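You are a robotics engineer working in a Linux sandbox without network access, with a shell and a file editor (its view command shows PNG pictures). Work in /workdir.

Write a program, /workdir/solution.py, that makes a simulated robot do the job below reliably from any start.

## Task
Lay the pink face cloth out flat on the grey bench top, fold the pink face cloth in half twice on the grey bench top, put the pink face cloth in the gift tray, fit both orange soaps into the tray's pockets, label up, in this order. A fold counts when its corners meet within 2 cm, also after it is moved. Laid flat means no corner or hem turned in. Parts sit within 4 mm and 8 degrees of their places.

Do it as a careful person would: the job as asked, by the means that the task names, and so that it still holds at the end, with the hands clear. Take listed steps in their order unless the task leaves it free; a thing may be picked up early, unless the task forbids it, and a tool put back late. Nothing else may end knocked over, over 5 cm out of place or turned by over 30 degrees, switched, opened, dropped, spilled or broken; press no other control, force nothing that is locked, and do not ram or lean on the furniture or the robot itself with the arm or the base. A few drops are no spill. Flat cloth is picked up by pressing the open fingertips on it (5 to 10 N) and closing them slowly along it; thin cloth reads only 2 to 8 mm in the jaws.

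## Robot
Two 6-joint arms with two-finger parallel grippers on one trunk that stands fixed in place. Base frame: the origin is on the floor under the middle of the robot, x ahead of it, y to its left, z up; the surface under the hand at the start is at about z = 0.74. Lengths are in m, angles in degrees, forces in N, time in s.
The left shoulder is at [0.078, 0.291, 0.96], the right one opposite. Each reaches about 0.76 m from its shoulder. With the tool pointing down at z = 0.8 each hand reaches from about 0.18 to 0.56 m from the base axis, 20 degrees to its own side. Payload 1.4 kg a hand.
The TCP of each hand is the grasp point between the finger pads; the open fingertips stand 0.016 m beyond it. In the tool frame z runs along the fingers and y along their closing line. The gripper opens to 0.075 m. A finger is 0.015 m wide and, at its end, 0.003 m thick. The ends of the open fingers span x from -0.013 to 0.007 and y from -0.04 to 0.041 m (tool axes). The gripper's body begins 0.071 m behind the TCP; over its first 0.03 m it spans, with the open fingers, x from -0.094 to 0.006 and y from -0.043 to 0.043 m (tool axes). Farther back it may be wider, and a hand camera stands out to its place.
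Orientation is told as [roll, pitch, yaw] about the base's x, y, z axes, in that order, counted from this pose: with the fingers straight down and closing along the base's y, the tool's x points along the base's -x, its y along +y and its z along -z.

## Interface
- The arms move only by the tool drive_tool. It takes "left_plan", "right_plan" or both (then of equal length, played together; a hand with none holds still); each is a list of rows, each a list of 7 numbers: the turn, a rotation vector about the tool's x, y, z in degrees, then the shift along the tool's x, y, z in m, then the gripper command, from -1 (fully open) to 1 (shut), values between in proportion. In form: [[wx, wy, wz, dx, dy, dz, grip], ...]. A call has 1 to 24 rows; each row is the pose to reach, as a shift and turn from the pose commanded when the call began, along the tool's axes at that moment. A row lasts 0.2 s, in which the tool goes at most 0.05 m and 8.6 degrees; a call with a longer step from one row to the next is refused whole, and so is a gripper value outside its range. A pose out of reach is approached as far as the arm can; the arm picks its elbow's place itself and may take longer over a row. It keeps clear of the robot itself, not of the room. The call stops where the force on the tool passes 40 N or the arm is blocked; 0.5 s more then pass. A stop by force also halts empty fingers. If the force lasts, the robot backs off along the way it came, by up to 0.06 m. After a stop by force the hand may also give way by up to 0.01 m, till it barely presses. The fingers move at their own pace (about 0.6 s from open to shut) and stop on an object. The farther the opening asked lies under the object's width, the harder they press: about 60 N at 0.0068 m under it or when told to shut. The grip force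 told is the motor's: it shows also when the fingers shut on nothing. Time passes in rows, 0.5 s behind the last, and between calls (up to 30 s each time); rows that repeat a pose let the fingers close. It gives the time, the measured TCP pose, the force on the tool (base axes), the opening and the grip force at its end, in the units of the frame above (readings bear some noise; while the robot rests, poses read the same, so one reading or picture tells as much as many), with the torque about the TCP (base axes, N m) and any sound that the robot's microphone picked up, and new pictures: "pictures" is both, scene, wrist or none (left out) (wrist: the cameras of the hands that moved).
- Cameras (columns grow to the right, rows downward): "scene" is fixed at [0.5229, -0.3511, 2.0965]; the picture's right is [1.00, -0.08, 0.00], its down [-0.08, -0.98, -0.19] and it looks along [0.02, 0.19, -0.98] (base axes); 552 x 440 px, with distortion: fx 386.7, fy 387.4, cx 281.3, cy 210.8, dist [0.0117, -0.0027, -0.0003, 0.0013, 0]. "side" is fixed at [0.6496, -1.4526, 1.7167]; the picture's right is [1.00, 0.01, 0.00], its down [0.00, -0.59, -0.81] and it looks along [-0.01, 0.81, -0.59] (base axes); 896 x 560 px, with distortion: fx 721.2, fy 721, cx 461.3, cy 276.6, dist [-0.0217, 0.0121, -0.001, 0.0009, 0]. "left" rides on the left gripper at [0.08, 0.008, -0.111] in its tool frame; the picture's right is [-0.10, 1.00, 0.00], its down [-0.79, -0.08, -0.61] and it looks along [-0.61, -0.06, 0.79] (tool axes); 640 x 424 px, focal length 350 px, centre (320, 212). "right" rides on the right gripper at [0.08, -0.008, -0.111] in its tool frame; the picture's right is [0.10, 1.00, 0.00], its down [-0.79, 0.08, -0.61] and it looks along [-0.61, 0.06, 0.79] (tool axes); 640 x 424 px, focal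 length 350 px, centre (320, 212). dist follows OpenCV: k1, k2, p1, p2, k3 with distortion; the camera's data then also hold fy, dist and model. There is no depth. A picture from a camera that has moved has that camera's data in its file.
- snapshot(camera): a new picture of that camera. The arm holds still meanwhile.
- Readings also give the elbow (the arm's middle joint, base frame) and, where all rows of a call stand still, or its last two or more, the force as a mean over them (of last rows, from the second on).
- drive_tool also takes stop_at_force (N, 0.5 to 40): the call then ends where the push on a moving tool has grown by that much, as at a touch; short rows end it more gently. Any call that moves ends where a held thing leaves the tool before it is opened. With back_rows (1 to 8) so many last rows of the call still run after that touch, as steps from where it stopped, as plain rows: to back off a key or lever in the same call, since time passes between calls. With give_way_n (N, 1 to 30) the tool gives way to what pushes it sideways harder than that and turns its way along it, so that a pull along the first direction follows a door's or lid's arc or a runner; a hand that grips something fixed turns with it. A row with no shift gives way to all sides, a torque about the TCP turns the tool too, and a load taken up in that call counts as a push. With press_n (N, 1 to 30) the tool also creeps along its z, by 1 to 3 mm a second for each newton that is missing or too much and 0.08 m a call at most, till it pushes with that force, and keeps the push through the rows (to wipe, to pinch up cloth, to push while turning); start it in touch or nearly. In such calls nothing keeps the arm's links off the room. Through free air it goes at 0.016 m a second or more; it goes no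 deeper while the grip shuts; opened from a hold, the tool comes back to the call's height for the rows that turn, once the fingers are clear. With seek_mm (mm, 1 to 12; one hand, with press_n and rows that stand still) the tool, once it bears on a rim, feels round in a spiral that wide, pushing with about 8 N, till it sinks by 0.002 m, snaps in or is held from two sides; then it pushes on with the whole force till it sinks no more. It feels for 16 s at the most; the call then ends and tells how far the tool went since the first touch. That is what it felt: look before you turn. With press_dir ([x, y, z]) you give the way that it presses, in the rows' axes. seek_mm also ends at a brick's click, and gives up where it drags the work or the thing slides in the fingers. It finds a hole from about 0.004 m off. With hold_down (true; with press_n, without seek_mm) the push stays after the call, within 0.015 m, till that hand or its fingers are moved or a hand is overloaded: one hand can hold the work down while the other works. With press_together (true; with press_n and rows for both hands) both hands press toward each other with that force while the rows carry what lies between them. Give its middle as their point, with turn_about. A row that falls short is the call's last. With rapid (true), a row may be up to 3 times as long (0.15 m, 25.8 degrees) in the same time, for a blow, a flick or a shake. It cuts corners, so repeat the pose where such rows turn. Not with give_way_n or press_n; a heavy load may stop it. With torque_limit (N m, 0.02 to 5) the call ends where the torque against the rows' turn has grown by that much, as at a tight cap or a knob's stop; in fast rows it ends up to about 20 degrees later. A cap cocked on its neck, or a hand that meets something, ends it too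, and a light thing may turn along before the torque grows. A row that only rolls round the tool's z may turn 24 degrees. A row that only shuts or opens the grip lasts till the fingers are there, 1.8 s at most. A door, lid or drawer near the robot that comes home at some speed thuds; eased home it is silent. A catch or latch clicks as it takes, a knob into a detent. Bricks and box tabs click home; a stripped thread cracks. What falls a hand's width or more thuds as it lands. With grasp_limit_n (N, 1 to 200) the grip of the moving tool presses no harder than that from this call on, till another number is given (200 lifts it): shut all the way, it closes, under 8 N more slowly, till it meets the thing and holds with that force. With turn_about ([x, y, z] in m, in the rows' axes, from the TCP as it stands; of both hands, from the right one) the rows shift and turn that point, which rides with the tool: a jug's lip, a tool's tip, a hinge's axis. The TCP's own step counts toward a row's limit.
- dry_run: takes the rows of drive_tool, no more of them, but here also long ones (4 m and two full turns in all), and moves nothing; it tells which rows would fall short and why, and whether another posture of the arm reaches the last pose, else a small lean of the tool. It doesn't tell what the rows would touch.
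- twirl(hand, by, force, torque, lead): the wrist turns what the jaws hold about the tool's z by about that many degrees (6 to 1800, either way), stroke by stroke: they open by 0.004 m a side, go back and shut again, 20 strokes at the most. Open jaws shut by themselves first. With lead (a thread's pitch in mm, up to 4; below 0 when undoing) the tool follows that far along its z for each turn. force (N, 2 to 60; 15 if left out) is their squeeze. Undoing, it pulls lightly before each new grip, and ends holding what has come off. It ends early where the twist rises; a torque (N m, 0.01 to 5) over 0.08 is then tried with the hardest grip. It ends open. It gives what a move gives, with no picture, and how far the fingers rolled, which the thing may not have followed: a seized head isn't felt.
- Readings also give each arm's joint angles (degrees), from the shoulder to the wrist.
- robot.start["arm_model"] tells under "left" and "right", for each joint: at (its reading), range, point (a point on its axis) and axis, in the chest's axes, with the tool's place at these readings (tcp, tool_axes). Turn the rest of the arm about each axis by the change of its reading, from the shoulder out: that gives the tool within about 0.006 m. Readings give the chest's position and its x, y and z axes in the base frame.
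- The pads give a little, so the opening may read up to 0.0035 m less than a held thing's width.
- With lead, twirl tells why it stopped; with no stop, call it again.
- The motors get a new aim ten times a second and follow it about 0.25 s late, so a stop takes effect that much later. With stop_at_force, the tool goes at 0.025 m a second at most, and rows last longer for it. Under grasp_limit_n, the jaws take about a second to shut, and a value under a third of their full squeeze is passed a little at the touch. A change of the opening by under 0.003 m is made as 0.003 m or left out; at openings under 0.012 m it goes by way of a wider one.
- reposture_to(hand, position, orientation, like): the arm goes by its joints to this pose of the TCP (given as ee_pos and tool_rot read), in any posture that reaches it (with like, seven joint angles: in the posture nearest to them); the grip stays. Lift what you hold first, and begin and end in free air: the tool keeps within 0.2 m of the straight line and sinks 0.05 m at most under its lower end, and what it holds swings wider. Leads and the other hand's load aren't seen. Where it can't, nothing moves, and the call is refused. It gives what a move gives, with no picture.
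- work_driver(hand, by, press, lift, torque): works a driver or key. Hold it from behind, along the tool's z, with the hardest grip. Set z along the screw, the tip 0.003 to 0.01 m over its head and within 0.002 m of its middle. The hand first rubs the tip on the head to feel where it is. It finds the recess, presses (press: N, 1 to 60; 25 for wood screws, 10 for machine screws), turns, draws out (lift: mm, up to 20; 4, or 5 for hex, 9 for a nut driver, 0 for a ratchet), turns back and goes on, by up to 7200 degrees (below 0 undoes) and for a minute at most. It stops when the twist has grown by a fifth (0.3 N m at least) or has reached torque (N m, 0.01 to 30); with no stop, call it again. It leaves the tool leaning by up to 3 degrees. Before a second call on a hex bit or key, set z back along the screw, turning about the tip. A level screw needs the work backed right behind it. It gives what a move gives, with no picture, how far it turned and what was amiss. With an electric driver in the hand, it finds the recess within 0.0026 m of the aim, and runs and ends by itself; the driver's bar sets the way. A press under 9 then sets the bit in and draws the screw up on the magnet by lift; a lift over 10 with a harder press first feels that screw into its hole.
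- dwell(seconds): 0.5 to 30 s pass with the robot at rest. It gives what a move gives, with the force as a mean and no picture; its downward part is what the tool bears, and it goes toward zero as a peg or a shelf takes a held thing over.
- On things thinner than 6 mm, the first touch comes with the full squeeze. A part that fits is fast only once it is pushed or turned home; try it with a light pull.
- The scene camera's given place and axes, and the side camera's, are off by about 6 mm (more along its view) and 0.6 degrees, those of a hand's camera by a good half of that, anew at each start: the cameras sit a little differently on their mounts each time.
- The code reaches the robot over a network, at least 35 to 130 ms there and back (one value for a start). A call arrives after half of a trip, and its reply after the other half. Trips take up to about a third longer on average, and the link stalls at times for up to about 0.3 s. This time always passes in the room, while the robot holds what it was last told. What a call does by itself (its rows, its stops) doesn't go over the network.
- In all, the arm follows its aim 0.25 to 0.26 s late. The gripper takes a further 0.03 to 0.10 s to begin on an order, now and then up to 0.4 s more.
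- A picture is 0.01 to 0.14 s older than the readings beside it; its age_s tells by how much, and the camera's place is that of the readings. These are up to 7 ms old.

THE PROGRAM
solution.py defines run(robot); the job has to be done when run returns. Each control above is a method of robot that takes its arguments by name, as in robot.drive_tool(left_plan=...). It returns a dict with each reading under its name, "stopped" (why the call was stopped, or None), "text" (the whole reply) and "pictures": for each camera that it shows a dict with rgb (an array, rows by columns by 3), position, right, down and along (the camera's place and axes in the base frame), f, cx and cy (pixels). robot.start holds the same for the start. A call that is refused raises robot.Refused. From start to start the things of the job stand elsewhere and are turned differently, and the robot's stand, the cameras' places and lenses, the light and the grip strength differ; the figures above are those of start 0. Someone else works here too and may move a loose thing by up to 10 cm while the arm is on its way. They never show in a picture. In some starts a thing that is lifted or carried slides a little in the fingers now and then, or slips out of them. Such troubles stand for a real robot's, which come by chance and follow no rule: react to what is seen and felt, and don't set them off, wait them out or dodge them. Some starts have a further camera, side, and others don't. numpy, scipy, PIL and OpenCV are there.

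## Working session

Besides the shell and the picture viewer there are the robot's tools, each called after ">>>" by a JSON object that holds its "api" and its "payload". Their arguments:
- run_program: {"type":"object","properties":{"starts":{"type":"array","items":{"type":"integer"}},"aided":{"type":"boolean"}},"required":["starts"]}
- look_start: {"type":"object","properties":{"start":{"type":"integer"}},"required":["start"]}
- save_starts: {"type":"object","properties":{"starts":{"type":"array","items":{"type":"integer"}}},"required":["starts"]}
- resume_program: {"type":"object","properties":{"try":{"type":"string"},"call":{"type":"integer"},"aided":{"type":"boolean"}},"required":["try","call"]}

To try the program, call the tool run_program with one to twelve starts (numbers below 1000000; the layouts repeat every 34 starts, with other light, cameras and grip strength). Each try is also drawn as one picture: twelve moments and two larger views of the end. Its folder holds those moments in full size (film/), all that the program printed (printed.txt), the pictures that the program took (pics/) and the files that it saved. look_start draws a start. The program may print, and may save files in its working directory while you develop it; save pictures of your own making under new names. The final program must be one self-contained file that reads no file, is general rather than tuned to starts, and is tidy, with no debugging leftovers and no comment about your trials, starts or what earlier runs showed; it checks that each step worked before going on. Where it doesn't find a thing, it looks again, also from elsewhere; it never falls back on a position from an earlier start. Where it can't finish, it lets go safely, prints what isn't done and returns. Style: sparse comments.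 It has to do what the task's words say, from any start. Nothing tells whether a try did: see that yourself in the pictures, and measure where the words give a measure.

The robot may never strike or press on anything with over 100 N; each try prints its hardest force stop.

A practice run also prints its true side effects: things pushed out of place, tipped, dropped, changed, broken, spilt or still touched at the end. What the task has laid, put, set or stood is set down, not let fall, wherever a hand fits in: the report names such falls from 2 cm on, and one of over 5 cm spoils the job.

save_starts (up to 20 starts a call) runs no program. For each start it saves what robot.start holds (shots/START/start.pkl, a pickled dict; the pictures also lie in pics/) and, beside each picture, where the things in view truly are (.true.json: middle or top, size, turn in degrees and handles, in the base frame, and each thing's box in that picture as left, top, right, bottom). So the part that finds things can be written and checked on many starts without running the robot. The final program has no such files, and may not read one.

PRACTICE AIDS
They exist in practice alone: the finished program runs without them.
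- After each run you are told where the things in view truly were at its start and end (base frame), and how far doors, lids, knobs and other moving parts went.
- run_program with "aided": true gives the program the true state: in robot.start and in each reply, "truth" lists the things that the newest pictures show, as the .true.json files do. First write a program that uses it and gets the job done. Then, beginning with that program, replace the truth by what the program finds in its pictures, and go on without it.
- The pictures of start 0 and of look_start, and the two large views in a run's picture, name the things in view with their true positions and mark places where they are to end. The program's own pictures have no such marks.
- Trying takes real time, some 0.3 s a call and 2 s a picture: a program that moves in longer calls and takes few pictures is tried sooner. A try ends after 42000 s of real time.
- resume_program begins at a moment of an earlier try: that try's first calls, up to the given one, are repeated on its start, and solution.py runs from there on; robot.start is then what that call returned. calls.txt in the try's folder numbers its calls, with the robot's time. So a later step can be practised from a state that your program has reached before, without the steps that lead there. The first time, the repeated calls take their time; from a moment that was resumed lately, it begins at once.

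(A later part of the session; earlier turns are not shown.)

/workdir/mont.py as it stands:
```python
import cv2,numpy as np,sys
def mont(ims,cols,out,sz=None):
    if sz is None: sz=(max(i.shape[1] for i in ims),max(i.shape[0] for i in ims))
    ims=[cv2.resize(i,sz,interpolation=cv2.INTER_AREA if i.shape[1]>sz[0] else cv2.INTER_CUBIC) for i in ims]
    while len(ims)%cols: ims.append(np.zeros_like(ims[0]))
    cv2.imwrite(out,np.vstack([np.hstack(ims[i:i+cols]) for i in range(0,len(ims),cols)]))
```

```bash
cd /workdir; sed -n 290,545p src/e_cloth.py
```

```text
        """Long outward drags, by the corners that look most like the cloth's own."""
        drags = []
        for corner in outline.corners:
            for x, y, cost in ((-0.03, 0.12, 0), (-0.03, 0.04, 3), (0, -0.12, 15), (0.24, 0.17, 45), (0.2, -0.1, 55)):
                to = self.place(x, y)
                way = to - corner.xy
                if norm(way) > 0.08:
                    cost += (2 * max(corner.angle - 100, 0) + 15 * self.staleness(corner.xy)
                             + 20 * unit(way) @ corner.inward + 250 * (corner.xy - outline.centre) @ self.ahead
                             + 200 * max(0.23 - norm(way), 0) + 1.5 * swing_of(corner.xy, outline.centre, to)[1])
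                    drags.append((cost, corner, to))
        return drags

    def within_reach(self, drags):
        """For each corner its cheapest drag that a hand can make: (hand, spot, where to)."""
        options, done = {}, set()
        for _, corner, to in sorted(drags, key=lambda d: d[0]):
            at = corner.xy + 0.02 * corner.inward
            if corner not in options:
                options[corner] = [(*o, h) for h in HANDS
                                   for o in grasps(h, at + self.shift[h], across(corner.inward), 60)[:1]]
            usable = [o for o in options[corner] if norm(to - base_of(o[2])[:2]) < 0.62]
            if usable and corner not in done:
                done.add(corner)
                _, R, hand = min(usable, key=lambda o: o[0])
                yield hand, Spot(at, corner.xy, R), to

    def drag(self, outline, hand, spot, to):
        self.tried.append(spot.mark)
        self.doubled = []
        log('PULL', hand, spot.mark, to)  #DEV
        if self.pinch(outline.points, {hand: spot}, 0.044, 3):
            way, azimuth = to - spot.mark, bearing(to - base_of(hand)[:2])
            yaw = wrap(yaw_of(spot.R) - azimuth) + swing_of(spot.mark, outline.centre, to)[0]
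            if self.carry({hand: [(spot.at + 0.15 * way, 0.04)]}, {hand: spot.R}, 0.03):
                self.carry({hand: [(spot.at + 0.9 * way, 0.025), (spot.at + way, 0.007)]},
                           {hand: tool(azimuth + np.clip(yaw, -95, 95))}, 0.03)
        self.let_go([hand])

    def moves(self, outline):
        """The moves that may spread the cloth further, the best first."""
        hems = self.hems(outline) if outline.area > 0.56 * CLOTH ** 2 else []
        holds = [(doubt + cost, *hold) for doubt, *hem in hems[:4] for cost, *hold in self.hem_holds(*hem)]
        log('  holds', [round(h[0]) for h in holds], [round(h[0]) for h in hems])  #DEV
        for cost, *hold in sorted(holds, key=lambda h: h[0])[:3]:
            if cost < hems[0][0] + 55:
                yield self.hang_and_lay, *hold
        for drags in [self.drags_to_bring(outline, *hem[1:]) for hem in hems[:1]] + [self.drags_to_open(outline)]:
            for drag in self.within_reach(drags):
                yield self.drag, *drag

    def spread(self):
        """Work on the cloth till it lies flat where both hands can fold it."""
        before, stuck = None, 0
        for _ in range(VAR['attempts']):
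            outline = self.look()
            if outline.is_flat() and self.near_corners(outline):
                return outline
            stuck = stuck + 1 if before and outline.is_like(before) else 0
            before = outline
            moves = list(itertools.islice(self.moves(outline), stuck // 2 + 1))
            if not moves:
                raise Failed('no corner of the cloth is within reach')
            move, *details = moves[stuck // 2 % len(moves)]
            move(outline, *details)
        raise Failed('the cloth does not lie flat')

    # Folding

    def frame_of(self, outline):
        """The outline's corners, near left, near right, far right, far left, and its axes."""
        quad = outline.quad()
        quad = np.roll(quad, -int(np.argmin((quad + np.roll(quad, -1, 0)) @ self.ahead)), 0)
        return quad, unit(quad[2] + quad[3] - quad[0] - quad[1]), unit(quad[0] + quad[3] - quad[1] - quad[2])

    def steady(self, hand, *poses, least=-12):
        """Orientations of one pitch for the fingertips at places (xy, yaw, roll), or None."""
        for pitch in sorted(range(least, 45, 2), key=abs):
            turns = [tool(yaw, pitch, roll) for _, yaw, roll in poses]
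            places = [xy + self.shift[hand] for xy, *_ in poses]
            if all(reaches(hand, over(xy + k * unit(xy - base_of(hand)[:2]), z, R), R)
                   for xy, R in zip(places, turns) for k, z in ((-0.006, -0.02), (0.012, 0), (0.012, 0.04))):
                return turns
        return None

    def near_corners(self, outline):
        """The pinches for the first fold and the orientations at its end, if the flat cloth lies well for it."""
        quad, u, v = self.frame_of(outline)
        if norm((quad[0] + quad[1]) / 2 - self.near) > 0.07 or u @ self.ahead < 0.95:
            return None
        spots, turns = {}, {}
        for hand, corner in zip(HANDS, quad):
            s = SIGN[hand]
            at, yaw = corner - s * VAR['s1'] * v + VAR['d1'] * u, bearing(-s * v)
            found = self.steady(hand, (at - 0.01 * u, yaw, s * 5),
                                (at + (0.23 - VAR['slide']) * u, yaw, 0), least=VAR.get("least", 4))
            if not found:
                return None
            spots[hand], turns[hand] = Spot(at, corner, found[1], u, VAR['step1']), found[1]
        return spots, turns

    def unroll(self, pins, level, width, rock, push=0.0):
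        """Undo a pinch: one finger pins the layers down while the other lets their edge out."""
        def stops(pin, widths, lift=0.0):
            return [pin.stop(w, level + lift, rock(w)) for w in widths]

        widths = np.linspace(0.014, width, math.ceil((width - 0.014) / VAR['unstep']) + 1)
        self.carry({h: stops(s, widths) for h, s in pins.items()}, hold=1, push=push, pictures='wrist')
        dev_track('pinned', self, *VAR['uv'])  #DEV
        self.carry({h: [stops(s, [width], z)[0] for z in (0.009, 0.022, 0.047)] for h, s in pins.items()}, pictures='wrist')

    def lay_on(self, shape, marks, ends, turns, way, height, layers, low=False):
        """Bring held edges down short of `ends`, draw them up to there by sight and let them unroll."""
        rig = self.rig

        def short(*stops):
            return {h: [(xy - x * way, height + z, *rest) for x, z, *rest in stops] for h, xy in ends.items()}

        for look, (search, stops) in enumerate(VAR['lay']):
            dev_track('lay', self, *VAR['uv'])  #DEV
            if len(ends) == 1: dev_state('watch', *VAR['uv'])  #DEV
            changes = [self.sight(h, shape, marks[h], 0.022, search, EDGE[layers] + 0.001) for h in ends]
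            if look > 2 and all(c is None or c @ way < 0.0025 for c in changes):
                break
            if not self.carry(short(*stops), turns, 0.012, hold=1):
                return
            rig.settle(list(ends), 0.002, 2)
            rig.stay(HANDS, pictures='wrist')
        dev_track('placed', self, *VAR['uv'])  #DEV
        if low:
            pins = {h: Spot(xy - 0.003 * way, None, tool(yaw_of(turns[h]), math.degrees(math.asin(-turns[h][2, 0]))), -way) for h, xy in ends.items()}
            self.carry({h: [s.stop(0.006, low)[:2] + (None, s.R)] for h, s in pins.items()}, None, 0.008, hold=1, pictures='wrist')
            dev_track('low', self, *VAR['uv'])  #DEV
            self.unroll(pins, low, 0.04 + 0.006 * layers, lambda w: -0.3 * w)
        else:
            self.carry(short((-0.005, 0.003, 0.016), (-0.012, 0.008, 0.03), (-0.02, 0.016, 0.045), (-0.025, 0.03, 0.055)), turns, pictures='wrist')
        dev_track('open', self, *VAR['uv'])  #DEV

    def outlook(self, hand, xy, way, slope, distance, other=None):
        """A pose from which a hand's camera looks along `way`, down by `slope`, at a point of the cloth."""
        target = np.r_[xy + self.shift[hand], BENCH + 0.012]
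        ray = np.r_[way * math.cos(math.radians(slope)), -math.sin(math.radians(slope))]
        for back, above in itertools.product(np.arange(0, 0.15, 0.02), (26, 20, 32, 14)):
            R = tool(bearing(way), 90 - slope - above)
            p = target - (distance + back) * ray - R @ [0.08, -0.008, -0.111] * 1 if hand == 'right' else target - (distance + back) * ray - R @ [0.08, 0.008, -0.111]
            if (tips(p, R)[2] > BENCH + 0.058 and reaches(hand, p, R)
                    and (other is None or gap_between((p, R), other) > 0.03)):
                return p, R
        return None

    def first_fold(self, outline):
        """Lift the near hem till the rest has slid closer, then lay it on the far hem."""
        log('FOLD1')  #DEV
        quad, u, v = self.frame_of(outline)
        dev_order(quad); VAR['uv'] = u, v  #DEV
        spots, turns = self.near_corners(outline)
        shifts = self.shift
        if self.pinch(quad, spots, VAR['d1'] + 0.012, exact=True, push=VAR['push1']):
            dev_bite(self, spots, u, v)  #DEV
            slid, shifts = quad - VAR['slide'] * u, dict(self.shift)
            marks = dict(zip(HANDS, slid[:1:-1]))
            grips = {h: s.at - s.mark for h, s in spots.items()}
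            ends = {h: marks[h] + g + (VAR['past'] + SIGN[h] * VAR['skew'] - 2 * g @ u) * u + VAR['o'] * v for h, g in grips.items()}
            if self.carry({h: [(s.at + 0.003 * u, 0.03), (s.at + VAR['topx'] * u, VAR['top']),
                               (ends[h] - 0.085 * u, 0.1)] for h, s in spots.items()},
                          turns, hold=1, pictures='wrist'):
                self.lay_on(slid, marks, ends, turns, u, VAR['h1'], 1, VAR['low1'])
        self.let_go(HANDS)
        self.shift = shifts

    def second_fold(self, outline):
        """Lay the strip's left end on its right one."""
        log('FOLD2')  #DEV
        hand = 'left'
        quad, u, v = self.frame_of(outline)
        VAR['uv'] = u, v  #DEV
        bite, inset = VAR['d2'], VAR['s2']
        left, right = unit(quad[0] - quad[3]), unit(quad[1] - quad[2])
        edge, end = quad[3] + inset * left, quad[2] + inset * right
        turns = self.steady(hand, (edge, bearing(u), 0), (end + bite * v, bearing(u), VAR['out2']), least=VAR['least2'])
        if not turns:
            raise Failed('the folded cloth is out of reach')
        spot, shifts = Spot(edge - bite * v, quad[3] + 0.5 * inset * left, turns[0], -v, VAR['step2']), self.shift
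        if self.pinch(quad, {hand: spot}, bite + 0.014, 2, True, push=VAR['push2']):
            self.rig.stay([hand], pictures='wrist'); dev_track('pinch', self, u, v)  #DEV
            grip, shifts = spot.at - edge, dict(self.shift)
            end = end + grip - (VAR['past2'] + 2 * grip @ v) * v + VAR['u2'] * u

            post = self.outlook('right', quad[2] - VAR['post'] * u, v, 32, 0.26, (over(end + self.shift[hand] - 0.015 * v, 0.03, turns[1]), turns[1]))
            log('  post', post and (post[0], round(norm(post[0][:2] - quad[2]), 3)))  #DEV
            if post:
                self.rig.travel({'right': post}, SPAN)

            def way(stops):
                return {hand: [(spot.at + f * (end - spot.at), z) for f, z in stops]}

            if (self.carry({hand: [(spot.at - 0.004 * v, 0.025, None, spot.stop(0, 0)[3])]})
                    and self.carry(way([(0.3, 0.085), (0.45, 0.095)]), {hand: turns[0]}, pictures='wrist')
                    and not dev_track('top', self, u, v)  #DEV
                    and self.carry(way([(0.55, 0.095)]), {hand: turns[1]}, hold=1)):
                self.rig.stay(HANDS, pictures='wrist')
                self.lay_on(quad, {hand: quad[2]}, {hand: end}, {hand: turns[1]}, -v, VAR['h2'], 2, VAR['low2'])
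        self.let_go([hand])
        self.shift = shifts

    def stow(self, outline):
        """Take the packet by its open side and draw it down into the tray."""
        log('STOW')  #DEV
        rig, hand = self.rig, 'right'
        quad, u, v = self.frame_of(outline)
        bite = VAR['d3']
        at = quad[2] + VAR['s3'] * unit(quad[1] - quad[2]) + bite * v
        azimuth = bearing(self.tray[0] - base_of(hand)) + 35

        def landing(tray, at):
            trail, overhang = heading(azimuth + wrap(bearing(tray[1][:, 0]) - azimuth, 90)), quad.mean(0) - at
            return points_of(tray, BED)[:2] - (overhang @ v + VAR['back3']) * trail + (overhang @ u) * left_of(trail), trail

        end, trail = landing(self.tray, at)
        poses = (at - 0.025 * v, bearing(u), 8), (at, bearing(u), 40), (end, bearing(trail) - 90, VAR['out3'])
        turns = self.steady(hand, *poses) or self.steady(hand, *poses[:2])
        if not turns:
            raise Failed('the folded cloth is out of reach')
        spot = Spot(at, quad[2] - 0.03 * u, turn_of(math.radians(8) * np.r_[-u, 0]) @ turns[0], v, VAR['step3'])
        leant = turn_of(math.radians(VAR['out3']) * np.r_[u, 0]) @ spot.R

        def down(tray, stops):
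            end, trail = landing(tray, spot.at)
            return ({hand: [(end + x * trail, *rest) for x, *rest in stops]},
                    {hand: rz(math.radians(bearing(trail) - bearing(v))) @ leant})

        rig.travel({hand: self.paths(*down(self.tray, [(0.02, 0.1)]))[hand][0][:2]}, 0.06, hold=1, pictures='wrist')
        shift = np.r_[self.shift[hand], 0]
        seen = sight_tray(rig.hand_view(hand), (self.tray[0] + shift, self.tray[1]))
        log('  tray', None if seen is None else (seen[0] - self.tray[0] - shift) * 1000); DBG.clear()  #DEV
        if self.pinch(quad, {hand: spot}, bite + 0.018, 4, True, push=VAR['push3']):
            tray = self.tray if seen is None else (seen[0] - np.r_[self.shift[hand], 0], seen[1])
            rig.stay([hand], pictures='wrist')  #DEV
            dev_gaps('held', u, v)  #DEV
            if (self.carry({hand: [(spot.at + 0.005 * v, 0.05, None, spot.stop(0, 0)[3]), (spot.at + 0.025 * v, 0.1), (spot.at + 0.02 * v, 0.15)]},
                           {hand: leant}, pictures='wrist')
                    and self.carry(*down(tray, [(VAR['down'][0][0], 0.15)]), 0.025, hold=1, pictures='wrist')):
                dev_side(rig)  #DEV
                if self.carry(*down(tray, VAR['down']), 0.014, hold=1, pictures='wrist'):
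                    VAR['uv'] = -left_of(trail), trail; dev_gaps('down', *VAR['uv'])  #DEV
                    end, trail = landing(tray, spot.at)
                    pin = Spot(end, None, rz(math.radians(bearing(trail) - bearing(v))) @ spot.R, trail, VAR['unstep3'])
                    pin.trim, width = spot.trim, bite + 0.016
                    self.carry({hand: [pin.stop(0.011, VAR['low3'] + 0.007)[:2] + (None, pin.stop(0.011, 0)[3])]}, None, 0.008, hold=1, pictures='wrist')
                    dev_gaps('low', *VAR['uv']); dev_show(rig, hand, 'low')  #DEV
                    self.unroll({hand: pin}, VAR['low3'], width, lambda w: 0.0, VAR['unpush'])
        self.let_go([hand], 0.05)
```

```bash
cd /workdir; cat src/z_dev.py src/x14.py src/x15.py src/x22.py src/x21.py mk.sh keys.py
```

```text
import time, traceback
np.set_printoptions(precision=3, suppress=True, linewidth=220)
LOG = open('log.txt', 'w'); T0 = time.time(); TRUTH = {}; NOW = [0]; VAR = {}
def log(*a): print(*a, file=LOG, flush=True)
def dev_reply(r):
    NOW[0] = r.get('time_s', NOW[0])
    soaps = []
    for t in r.get('truth') or []:
        TRUTH[t['name']] = t
        if 'guest soap' in t['name']: soaps.append(t)
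    if soaps: TRUTH['soaps'] = soaps
    extra = [l for l in r['text'].split('\n') if l.startswith(('stopped', 'left hand', 'right hand', 'sound', 'heard'))]
    if extra: log('  |', str(extra)[:230])
def dev_show(rig, hands, tag):
    for h in ([hands] if isinstance(hands, str) else hands):
        p, R = rig.pose(h); L = rig.reply
        log(f"  {tag:7s} t={L['time_s']:.0f} {h[0]} p={p} e={((p - rig.arms[h].goal[0]) * 1000).round(1)} rot={np.round(L[h + '_tool_rot'])} F={np.round(L.get(h + '_mean force', L[h + '_wrist_force']))} w={L[h + '_width']} ff={L[h + '_finger_force']}")
def dev_side(rig):
    try: dev_reply(rig.robot.snapshot(camera='side'))
    except Exception: pass
def dev_outline(o):
    c = TRUTH.get('pink face cloth'); s = ''
    if c:
        oc = np.array(c['own_corners']); s = f"open={c['lies_open']} top={c['top_z']} oc={oc.round(3).tolist()}"
    log(f"LOOK t={NOW[0]:.0f}/{time.time() - T0:.0f} area={o.area / CLOTH ** 2:.2f} angles={[round(k.angle) for k in o.corners]} {s}")
def dev_gaps(tag, u, v):
    c = TRUTH.get('pink face cloth')
    if not c: return
    oc = np.array(c['own_corners']); B = np.array([u, v])
    log('GAPS', tag, ' '.join(f"{i}-{j}:{((B @ (oc[i, :2] - oc[j, :2])) * 1000).round().astype(int).tolist()}" for i, j in ((1, 0), (2, 3), (0, 3), (1, 2))), 'z', ((oc[:, 2] - BENCH) * 1000).round().astype(int).tolist(), 'max', round(1000 * max(norm(a[:2] - b[:2]) for a in oc for b in oc)))
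def which(robot):
    k = np.array(robot.start['pictures']['scene']['position'])
    return min(KEYS, key=lambda i: np.linalg.norm(KEYS[i] - k))

def dev_pose(pose): return f"{(pose[0] * 1000).round(1)} {Rot.from_matrix(pose[1]).as_euler('xyz', degrees=True).round(1)}".replace('  ', ' ')
def dev_misfit():
    t = TRUTH.get('wooden gift tray')
    if not t: return ''
    tray = level_pose(t['centre'], 0.772, t['yaw'])
    fits = [(misfit(level_pose(s['centre'], s['centre'][2], s['yaw']), tray, k), s['tilt']) for s in TRUTH.get('soaps', []) for k in (0, 1)]
    return ' '.join(f"true {(f[0][0] * 1000).round(1)} {f[0][1]:.0f} {f[1]}" for f in fits if norm(f[0][0][:2]) < 0.04) + f" tray {t['centre'][:2]} {t['yaw']}"

def dev_resync(rig):
    for h in HANDS:
        R = tool(55 * SIGN[h]); p = over((0.21, 0.53 * SIGN[h]), 0.17, R)
        rig.reply = rig.robot.reposture_to(hand=h, position=p.tolist(), orientation=Rot.from_matrix(R @ DOWN).as_euler('xyz', degrees=True).tolist())
        rig.arms[h].sent = rig.arms[h].goal = (p, R)
def true_pairs(u, v):
    """fold 1: {hand: top - bottom}"""
    oc = np.array(TRUTH['pink face cloth']['own_corners']); k = np.argsort(-oc[:, :2] @ v); out = {}
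    for h, pair in zip(HANDS, (k[:2], k[2:])):
        b, t = pair[np.argsort(oc[pair, 2])]; out[h] = (t, b)
    return out
def dev_state(tag, u, v):
    c = TRUTH['pink face cloth']; oc = np.array(c['own_corners']); B = np.array([u, v]); P = VAR.get('pairs')
    if not P: return
    r = lambda a: np.round(np.asarray(a) * 1000).astype(int).tolist()
    A, Bq, C, D = P['right'][1], P['right'][0], P['left'][0], P['left'][1]
    d = lambda i, j: r(B @ (oc[i, :2] - oc[j, :2]))
    far = norm(oc[A, :2] - oc[D, :2]) > 0.15
    log('ST', tag, f"B-A{d(Bq, A)} C-D{d(C, D)}" if far else f"B{d(Bq, A)} C{d(C, A)} D{d(D, A)} max={round(1000 * max(norm(a[:2] - b[:2]) for a in oc for b in oc))}",
        'z', r(oc[[A, Bq, C, D], 2] - BENCH), 'A', r(B @ oc[A, :2]), *(['D', r(B @ oc[D, :2])] if far else []), 'top', r(c['top_z'] - BENCH), f't={NOW[0]:.0f}')
    SHOTS.append((NOW[0], tag, oc[[A, Bq, C, D]].tolist())); __import__('json').dump(SHOTS, open('shots.json', 'w'))
SHOTS = []
dev_gaps = dev_state
def dev_track(tag, job, u, v):
    """own corners (ordered as at the flat look) and fingertips, in u, v"""
    oc = np.array(TRUTH['pink face cloth']['own_corners'])[VAR['order']]; B = np.array([u, v])
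    r = lambda a: np.round(np.asarray(a) * 1000).astype(int).tolist()
    f = lambda p: r(np.r_[B @ p[:2], p[2] - BENCH])
    log('TR', tag, 'L tip', f(tips(*job.rig.pose('left'))), 'C', f(oc[0]), 'D', f(oc[3]), 'sh', r(B @ job.shift['left']), '| R tip', f(tips(*job.rig.pose('right'))), 'B', f(oc[1]), 'A', f(oc[2]), 'sh', r(B @ job.shift['right']), 'top', r(TRUTH['pink face cloth']['top_z'] - BENCH))
def dev_order(quad):
    oc = np.array(TRUTH['pink face cloth']['own_corners'])[:, :2]
    VAR['order'] = k = [int(np.argmin(np.linalg.norm((oc - oc.mean(0)) - (q - quad.mean(0)), axis=1))) for q in quad]
    VAR['pairs'] = dict(left=(k[0], k[3]), right=(k[1], k[2]))
def dev_bite(job, spots, u, v):
    job.rig.stay(HANDS, pictures='wrist'); dev_reply(job.rig.robot.snapshot(camera='scene')); dev_track('pinch', job, u, v)
    oc = np.array(TRUTH['pink face cloth']['own_corners'])[VAR['order']]
    log('BITE', *[f"{h[0]} gauged {(s.at - s.mark) @ u * 1000:.0f} true {265 - (oc[j, :2] - oc[i, :2]) @ u * 1000:.0f}" for (h, s), (i, j) in zip(spots.items(), ((0, 3), (1, 2)))])

def defaults():
    VAR.update(k=1, attempts=10, corner=15, soap_attempts=5, looks=5, feel=4.0, bias={1:0.001,2:0.001,4:-0.003}, low1=0, low2=0.013, unstep=0.009, unpush=1.5, post=0.01,
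               o=-0.0105, past=-0.0035, skew=-0.002, slide=0.115, top=0.145, topx=-0.04, push1=6.0, step1=0.003, most=0.72, d1=0.027, s1=0.022, least=14, h1=0.024, shut=0.0012,
               lay=((0.06, [(0.045, 0.018), (0.028, 0.004)]), (0.03, [(0.008, 0)]), (0.02, [(0, 0)]), (0.02, [(-0.001, 0)]), (0.02, [(-0.001, 0)])), d2=0.034, s2=0.05, step2=0.006, least2=0, h2=0.03, out2=20, past2=-0.002, u2=0.002, push2=8.0,
               d3=0.046, step3=0.012, out3=35, back3=-0.005, s3=0.045, push3=8.0, down=[(0.06,0.15),(0.055,0.105),(0.035,0.07),(0.012,0.046),(0.002,0.032)], unstep3=0.006, low3=0.013)
def views(job, targets, u, v, tag, slopes):
    for slope in slopes:
        goals={h:job.outlook(h,xy,way,slope,0.17) for h,(xy,way) in targets.items()}; goals={h:g for h,g in goals.items() if g}
        if goals and job.rig.travel(goals,SPAN,hold=1,pictures='wrist'): dev_state(f'{tag}{slope}',u,v)
        else: log('  no view',tag,slope)
def after_stow(job):
    o=job.look(); a=bearing(job.tray[0]-base_of('right'))+35; w=heading(a+wrap(bearing(job.tray[1][:,0])-a,90)); dev_state('stow',-left_of(w),w)
    d=o.centre-points_of(job.tray,BED)[:2]; q=o.quad(); log('off centre',(d@-left_of(w)).round(3),(d@w).round(3),round(wrap(bearing(q[1]-q[0])-bearing(w),90)),'area',round(o.area/CLOTH**2,3)); return o,norm(d),w
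def run(robot):
    try: main(robot)
    except Exception: log('  | EXC',traceback.format_exc()[-600:])
STARTS=[2,3,12,19,22,26,5,9,10,8,4,33]
def main(robot):
    dev_reply(robot.start); n=which(robot); i=STARTS.index(n) if n in STARTS else 0; defaults()
    V=dict(low1=[0,0.008][i%2]); VAR.update(V); log('VAR',V)
    rig=Rig(robot); job=Cloth(rig)
    for _ in range(2):
        VAR['pairs']=None
        o=job.spread(); q,u,v=job.frame_of(o)
        job.first_fold(o); o=job.look()
        if o.area<0.58*CLOTH**2: break
    else: return
    q,u,v=job.frame_of(o); dev_state('fold1',u,v)
    views(job,dict(left=(q[3],-v),right=(q[2],v)),u,v,'strip',(35,55)); rig.park(['right'])
    for _ in range(2):
        job.second_fold(o); o=job.look(); dev_state('fold2',u,v)
        if o.area<0.34*CLOTH**2: break
    else: return
    q,u,v=job.frame_of(o)
    views(job,dict(right=(q[2],v)),u,v,'pack',(30,46,60))
    job.stow(o); o,_,w=after_stow(job); q=o.quad(); c=q[np.argmax(q@(-left_of(w)-w))]
    views(job,{'right':(c,w)},-left_of(w),w,'tray',(38,55))
    if i%3==1 or n==22: Soaps(rig).fill()
    rig.park()

def ridge_stow(self, outline, to_tray=True, ku=0.045, kv=0.062, angle=0, push=9.0, limit=20):
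    rig, hand = self.rig, 'right'
    quad, u, v = self.frame_of(outline); centre=quad.mean(0)
    at = quad[2] - ku*u + kv*v; yaw=bearing(u)+angle
    bed=points_of(self.tray, BED)[:2]; azimuth=bearing(bed-base_of(hand)[:2])
    spin = min((wrap(bearing(self.tray[1][:,0])-bearing(u),90)+k for k in (-90,0,90)), key=lambda a: abs(wrap(yaw+a-azimuth-15))) if to_tray else 0
    Q=rz(math.radians(spin))[:2,:2]; end=bed+Q@(at-centre) if to_tray else at
    turns=self.steady(hand,(at,yaw,0),(end,yaw+spin,0)); log('turns',spin,turns and turns[0][2,0])
    seen=None
    if to_tray:
        rig.travel({hand: self.paths({hand:[(end,0.1)]},{hand:turns[1]})[hand][0][:2]}, SPAN, hold=1, pictures='wrist')
        shift = np.r_[self.shift[hand], 0]
        seen = sight_tray(rig.hand_view(hand), (self.tray[0] + shift, self.tray[1])); log('  tray', None if seen is None else (seen[0] - self.tray[0] - shift) * 1000)
    spot=Spot(at,centre,turns[0]); spot.radius=0.06
    if not self.hover(outline.points,{hand:spot},SPAN,4): return log('no hover')
    if seen is not None: end=points_of(seen,BED)[:2]-self.shift[hand]+Q@(at-centre)
    def go(xy,R,stops,**o):
        self.carry({hand:[(xy,*s) for s in stops]},{hand:R},o.pop('step',0.01),**o); dev_state('step',u,v) if 'pictures' in o else 0
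    go(at,turns[0],[(0.014,)]); go(at,turns[0],[(0.012,)],push=push,hold=2,pictures='wrist')
    go(at,turns[0],[(0.012,w) for w in np.linspace(SPAN,0.045,7)],push=push,hold=1,pictures='wrist')
    go(at,turns[0],[(0.012,w) for w in np.linspace(0.045,0.012,8)],push=push,hold=3,pictures='wrist',grasp_limit_n=limit)
    go(at,turns[0],[(0.05,),(0.1,)],step=0.015,hold=1,pictures='wrist'); dev_side(rig)
    if to_tray: self.carry({hand:[(end,0.1)]},{hand:turns[1]},0.025,hold=1,pictures='wrist'); dev_side(rig)
    u,v=Q@u,Q@v; z=0.005*to_tray
    go(end,turns[1],[(0.04+z,),(0.016+z,)],hold=1,pictures='wrist')
    go(end,turns[1],[(0.012+z,)],push=push*0.6,hold=1)
    go(end,turns[1],[(0.012+z,w) for w in np.linspace(rig.width(hand),SPAN,12)],push=push*0.6,hold=2,pictures='wrist')
    go(end,turns[1],[(0.03+z,),(0.06,)],hold=1,pictures='wrist')
    self.let_go([hand]); o=self.look(); dev_state('stow',u,v); log('off centre',o.centre-bed,'area',o.area/CLOTH**2); dev_side(rig)
    return o,u,v
def main(robot):
    dev_reply(robot.start); defaults()
    rig=Rig(robot); dev_resync(rig); job=Cloth(rig)
    o=job.look(); q,u,v=job.frame_of(o)
    oc=np.array(TRUTH['pink face cloth']['own_corners']); A,B,C,D=np.argsort(oc[:,2]); VAR['pairs']=dict(left=(C,D),right=(B,A)); dev_state('fold2',u,v)
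    o,u,v=ridge_stow(job,o)
    q=o.quad(); c=q[np.argmax(q@(u-v))]
    views(job,{'right':(c,v)},u,v,'tray',(40,))

def corners_now():
    return np.array(TRUTH['pink face cloth']['own_corners'])[VAR['order']]
def trial_lay(self, shape, marks, ends, turns, way, height, layers, low=False):
    rig=self.rig; u,v=VAR['uv']; idx={'left':3,'right':2} if layers==1 else {'left':2}
    for h in ends: self.sight(h, shape, marks[h], 0.022, 0.06, EDGE[layers] + 0.001)
    oc0=corners_now(); r=lambda a: np.round(np.asarray(a)*1000).astype(int).tolist()
    for name,T in VAR['trials'][layers]:
        log('TRIAL',name); start=corners_now(); out=[]
        for x,z in T:
            d=corners_now()-oc0
            self.carry({h:[(xy+d[idx[h],:2]-x/1000*way,z/1000)] for h,xy in ends.items()},turns,0.02,hold=1,pictures='wrist')
            oc=corners_now(); top={'left':0,'right':1}
            log('  AT',x,z,*[f"{h[0]}: slide {r((oc[idx[h],:2]-start[idx[h],:2])@way)} gap {r((oc[top[h],:2]-oc[idx[h],:2])@way)} tip {r((tips(*rig.pose(h))[:2]-oc[idx[h],:2])@way)}" for h in ends])
        if name!=VAR['trials'][layers][-1][0]:
            d=corners_now()-oc0
            self.carry({h:[(xy+d[idx[h],:2]-x/1000*way,z/1000) for x,z in ((25,50),(90,90),(150,70),(175,45),(140,85),(105,95))] for h,xy in ends.items()},turns,0.03,hold=1,pictures='wrist')
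    d=corners_now()-oc0
    pins = {h: Spot(xy+d[idx[h],:2] - 0.003 * way, None, tool(yaw_of(turns[h]), math.degrees(math.asin(-turns[h][2, 0]))), -way) for h, xy in ends.items()}
    low=0.008 if layers==1 else 0.013
    self.carry({h: [s.stop(0.006, low)[:2] + (None, s.R)] for h, s in pins.items()}, None, 0.008, hold=1, pictures='wrist')
    self.unroll(pins, low, 0.04 + 0.006 * layers, lambda w: -0.3 * w)
def main(robot):
    dev_reply(robot.start); defaults()
    rig=Rig(robot); dev_resync(rig); job=Cloth(rig); Cloth.lay_on=trial_lay
    VAR['trials']={2:[('T1',[(70,90),(50,80),(35,68),(25,55),(12,35),(0,18)]),('T2',[(70,95),(40,90),(20,75),(10,55),(5,35),(0,18)]),('T3',[(65,70),(40,62),(25,60),(10,58),(8,40),(0,18)])],
                   1:[('T1',[(70,90),(50,75),(35,58),(24,42),(12,26),(0,12)]),('T2',[(70,95),(40,85),(20,65),(10,45),(5,26),(0,12)]),('T3',[(65,60),(40,52),(25,50),(10,48),(8,30),(0,12)])]}
    o=job.look(); q,u,v=job.frame_of(o)
    if o.area>0.8*CLOTH**2:
        job.first_fold(o); job.look(); dev_state('fold1',u,v)
    else:
        VAR['pairs']=P=true_pairs(u,v); VAR['order']=[P['left'][0],P['right'][0],P['right'][1],P['left'][1]]; dev_state('fold1',u,v)
        job.second_fold(o); job.look(); dev_state('fold2',u,v)
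#!/bin/sh
cd /workdir; cat src/a_base.py src/b_vision.py src/c_rig.py $(ls src/d_*.py 2>/dev/null) src/e_cloth.py $(ls src/f_*.py 2>/dev/null) src/z_dev.py keys.py "$@" > solution.py
KEYS= {0: [0.5229, -0.3511, 2.0965], 1: [0.714, -0.3639, 2.1057], 2: [0.797, -0.1178, 2.093], 3: [0.4942, 0.3049, 2.0258], 4: [0.6223, -0.3479, 2.1127], 5: [0.4034, -0.0348, 2.1077], 6: [0.5946, 0.2754, 2.0359], 7: [0.5277, 0.2607, 2.0621], 8: [0.7397, -0.2101, 2.1163], 9: [0.6429, -0.1826, 2.1044], 10: [0.7607, 0.1437, 2.0873], 11: [0.8035, 0.1129, 2.0745], 12: [0.7441, -0.4067, 2.0466], 13: [0.3264, -0.0575, 2.0821], 14: [0.7221, 0.1651, 2.0787], 15: [0.4911, -0.2925, 2.0989], 16: [0.6945, -0.3607, 2.138], 17: [0.5243, -0.3061, 2.1474], 18: [0.1679, 0.4354, 2.1281], 19: [0.8094, 0.187, 2.0704], 20: [0.43, -0.2379, 2.1285], 21: [0.7866, 0.2136, 2.0382], 22: [0.6829, 0.2871, 2.0397], 23: [0.7053, 0.2442, 2.0534], 24: [0.7151, 0.3512, 2.0177], 25: [0.1763, 0.2641, 2.0189], 26: [0.6223, 0.2111, 2.0816], 27: [0.5901, 0.2713, 2.0471], 28: [0.7445, -0.4944, 2.0152], 29: [0.3325, 0.0525, 2.1316], 30: [0.454, 0.0749, 2.1238], 31: [0.2004, -0.1664, 2.0695], 32: [0.5699, -0.2863, 2.107], 33: [0.4721, 0.2937, 2.0472]}
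```

>>> {"api": "resume_program", "payload": {"try": "026_start10", "call": 145, "aided": true}}

```text
start 10: the program ran to its end; ended at 224 s after 38 calls; force stops 0; side effects: none; picture: runs/033_start10/film.png
truly, at the start (base frame, m): pink face cloth middle [0.613, 0.449, 0.758], its own corners [[0.604, 0.473, 0.743], [0.485, 0.457, 0.745], [0.521, 0.416, 0.761], [0.678, 0.367, 0.743]], 39% lying open; grey bench top top [0.595, -0.03, 0.74], turned -90.0 degrees; gift tray top [0.557, -0.184, 0.745], turned -140.0 degrees; wooden gift tray middle [0.534, -0.204, 0.756], turned -140.0 degrees; lemongrass guest soap middle [0.284, -0.128, 0.754], turned -98.0 degrees; lemongrass guest soap middle [0.274, -0.206, 0.754], turned -98.0 degrees; white soap tray middle [0.279, -0.167, 0.744], turned -98.0 degrees
truly, at the end (base frame, m): pink face cloth middle [0.573, -0.181, 0.767], its own corners [[0.642, -0.162, 0.779], [0.655, -0.171, 0.757], [0.645, -0.174, 0.749], [0.623, -0.163, 0.747]], 20% lying open; grey bench top top [0.595, -0.03, 0.74], turned -90.0 degrees; gift tray top [0.557, -0.184, 0.745], turned -140.0 degrees; wooden gift tray middle [0.534, -0.204, 0.756], turned -140.0 degrees; lemongrass guest soap middle [0.284, -0.128, 0.754], turned -98.0 degrees; lemongrass guest soap middle [0.274, -0.206, 0.754], turned -98.0 degrees; white soap tray middle [0.279, -0.167, 0.744], turned -98.0 degrees
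```

```bash
cd /workdir; cat runs/033_start10/log.txt | cut -c1-220; ls runs/033_start10/pics; cat jv.py
```

```text
LOOK t=179/1069 area=0.28 angles=[100, 99, 102, 100] open=0.28 top=0.783 oc=[[0.473, 0.004, 0.767], [0.486, -0.009, 0.754], [0.478, -0.01, 0.748], [0.478, -0.002, 0.743]]
ST fold2 B[0, -8] C[8, -7] D[-5, 6] max=18 z [3, 8, 14, 27] A [478, -7] top 43 t=179
turns 40.97829294960633 -0.3420201433256687
  tray [-0.176  0.465 -6.236]
  sight right [-9. -6.] [0. 0.] 0.93
  sight right [2. 0.] [-9. -6.] 0.94
  carry   t=194 r p=[0.433 0.048 0.772] e=[-0.8  1.4  3.5] rot=[  0. -20.  -2.] F=[-4. -1.  4.] w=0.075 ff=0.0
  carry   t=195 r p=[0.433 0.048 0.767] e=[-1.5  1.   0.3] rot=[  0. -20.  -2.] F=[-2.  0. 12.] w=0.075 ff=0.0
ST step B[0, -8] C[7, -7] D[-6, 5] max=18 z [3, 10, 17, 24] A [478, -7] top 44 t=195
  carry   t=198 r p=[0.435 0.05  0.767] e=[ 1.   3.  -0.2] rot=[  1. -21.  -2.] F=[-1. -0. 12.] w=0.0447 ff=0.0
ST step B[0, -7] C[7, -7] D[-7, 1] max=16 z [3, 9, 13, 22] A [479, 7] top 43 t=198
  carry   t=202 r p=[0.436 0.05  0.767] e=[ 1.7  3.1 -0.2] rot=[  1. -21.  -2.] F=[-4. -2. 12.] w=0.0205 ff=17.4
ST step B[0, -6] C[5, -10] D[-10, 0] max=18 z [3, 8, 13, 21] A [479, 16] top 47 t=202
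  carry   t=204 r p=[0.434 0.046 0.854] e=[ 0.1 -0.8 -0.7] rot=[ -0. -20.  -2.] F=[-1. -0. -4.] w=0.0187 ff=18.3
ST step B[1, -12] C[8, -18] D[-9, -15] max=19 z [61, 72, 80, 97] A [477, 29] top 131 t=204
  carry   t=208 r p=[ 0.584 -0.178  0.854] e=[ 0.  -4.4 -0.6] rot=[ -0. -20.  38.] F=[-17.  -3.  -2.] w=0.0185 ff=16.4
  carry   t=211 r p=[ 0.59  -0.177  0.786] e=[ 5.3 -2.7 10.4] rot=[ -1. -21.  39.] F=[0. 0. 5.] w=0.0182 ff=16.0
ST step B[6, -22] C[11, -26] D[-1, -16] max=28 z [7, 14, 20, 33] A [379, -537] top 64 t=211
  carry   t=212 r p=[ 0.589 -0.175  0.78 ] e=[ 4.2 -1.2  8.2] rot=[ -0. -21.  39.] F=[-7. -1. 10.] w=0.018 ff=18.6
  carry   t=216 r p=[ 0.591 -0.178  0.772] e=[ 6.8 -4.1  0.2] rot=[ -1. -21.  40.] F=[-2. -1.  9.] w=0.075 ff=0.0
ST step B[10, -20] C[21, -21] D[14, -6] max=29 z [7, 11, 19, 48] A [378, -535] top 61 t=216
  carry   t=218 r p=[ 0.585 -0.178  0.815] e=[ 0.7 -4.2 -0.5] rot=[  0. -20.  39.] F=[-2. -0. -4.] w=0.075 ff=0.0
ST step B[10, -23] C[19, -28] D[15, -11] max=33 z [7, 10, 17, 39] A [378, -535] top 59 t=218
LOOK t=224/1381 area=0.19 angles=[96, 81, 97, 107] open=0.2 top=0.799 oc=[[0.642, -0.162, 0.779], [0.655, -0.171, 0.757], [0.645, -0.174, 0.749], [0.623, -0.163, 0.747]]
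ST stow B[10, -23] C[20, -27] D[15, -12] max=33 z [7, 9, 17, 39] A [378, -535] top 59 t=224
off centre [ 0.011 -0.005] area 0.19154062177596
  no view tray 40
172_scene.json
172_scene.png
175_scene.json
175_scene.png
177_right.json
177_right.png
179_right.json
179_right.png
184_right.json
184_right.png
188_right.json
188_right.png
190_right.json
190_right.png
192_right.json
192_right.png
195_right.json
195_right.png
196_side.json
196_side.png
198_right.json
198_right.png
199_side.json
199_side.png
201_right.json
201_right.png
205_right.json
205_right.png
208_right.json
208_right.png
212_scene.json
212_scene.png
213_side.json
213_side.png
import sys,cv2,glob
from mont import mont
d='runs/'+sys.argv[1]; cols=int(sys.argv[2]); ims=[]
for row in sys.argv[3:]:
    h={'l':'left','r':'right'}[row[0]]
    for k in row[1:].split(','):
        im=cv2.imread(f'{d}/pics/{int(k):03d}_{h}.png')[::-1,::-1][180:340,240:440].copy(); cv2.putText(im,f'{row[0]}{k}',(3,14),0,0.5,(0,0,255),1); ims.append(im)
mont(ims,cols,'v/m0.png',(270,216))
```

View /workdir/runs/033_start10/film.png

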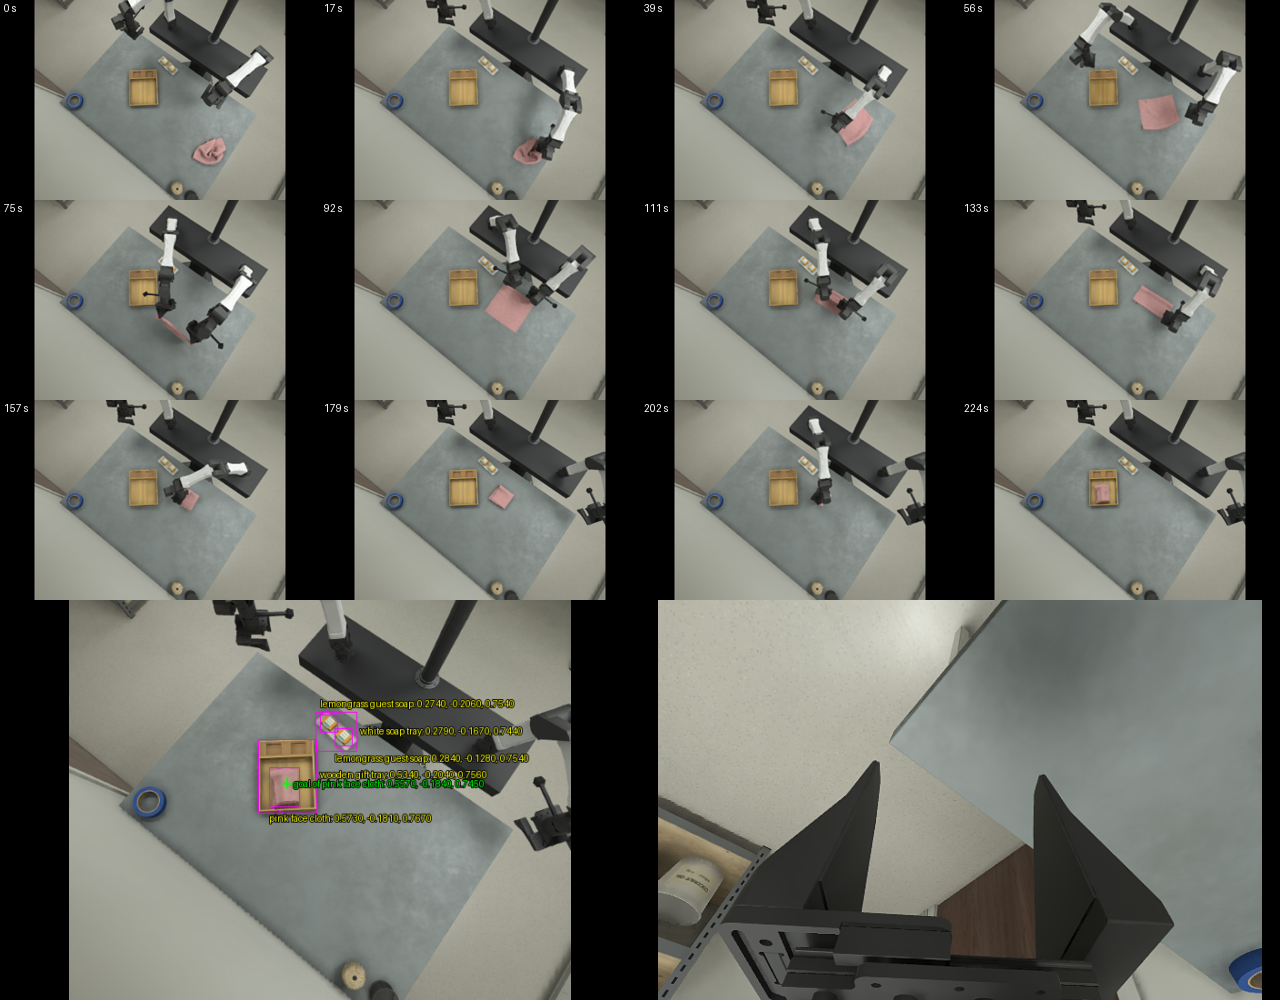

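```bash
cd /workdir; cat mont.py; python3 - <<'E'
import cv2
from mont import mont
ims=[]
for k in (184,188,190,192,195,198,201,205,208):
    im=cv2.imread(f'runs/033_start10/pics/{k}_right.png')[::-1,::-1].copy(); cv2.putText(im,str(k),(3,24),0,0.8,(0,0,255),2); ims.append(im)
mont(ims,3,'v/m0.png',(500,331))
E
```

```text
import cv2,numpy as np,sys
def mont(ims,cols,out,sz=None):
    if sz is None: sz=(max(i.shape[1] for i in ims),max(i.shape[0] for i in ims))
    ims=[cv2.resize(i,sz,interpolation=cv2.INTER_AREA if i.shape[1]>sz[0] else cv2.INTER_CUBIC) for i in ims]
    while len(ims)%cols: ims.append(np.zeros_like(ims[0]))
    cv2.imwrite(out,np.vstack([np.hstack(ims[i:i+cols]) for i in range(0,len(ims),cols)]))
```

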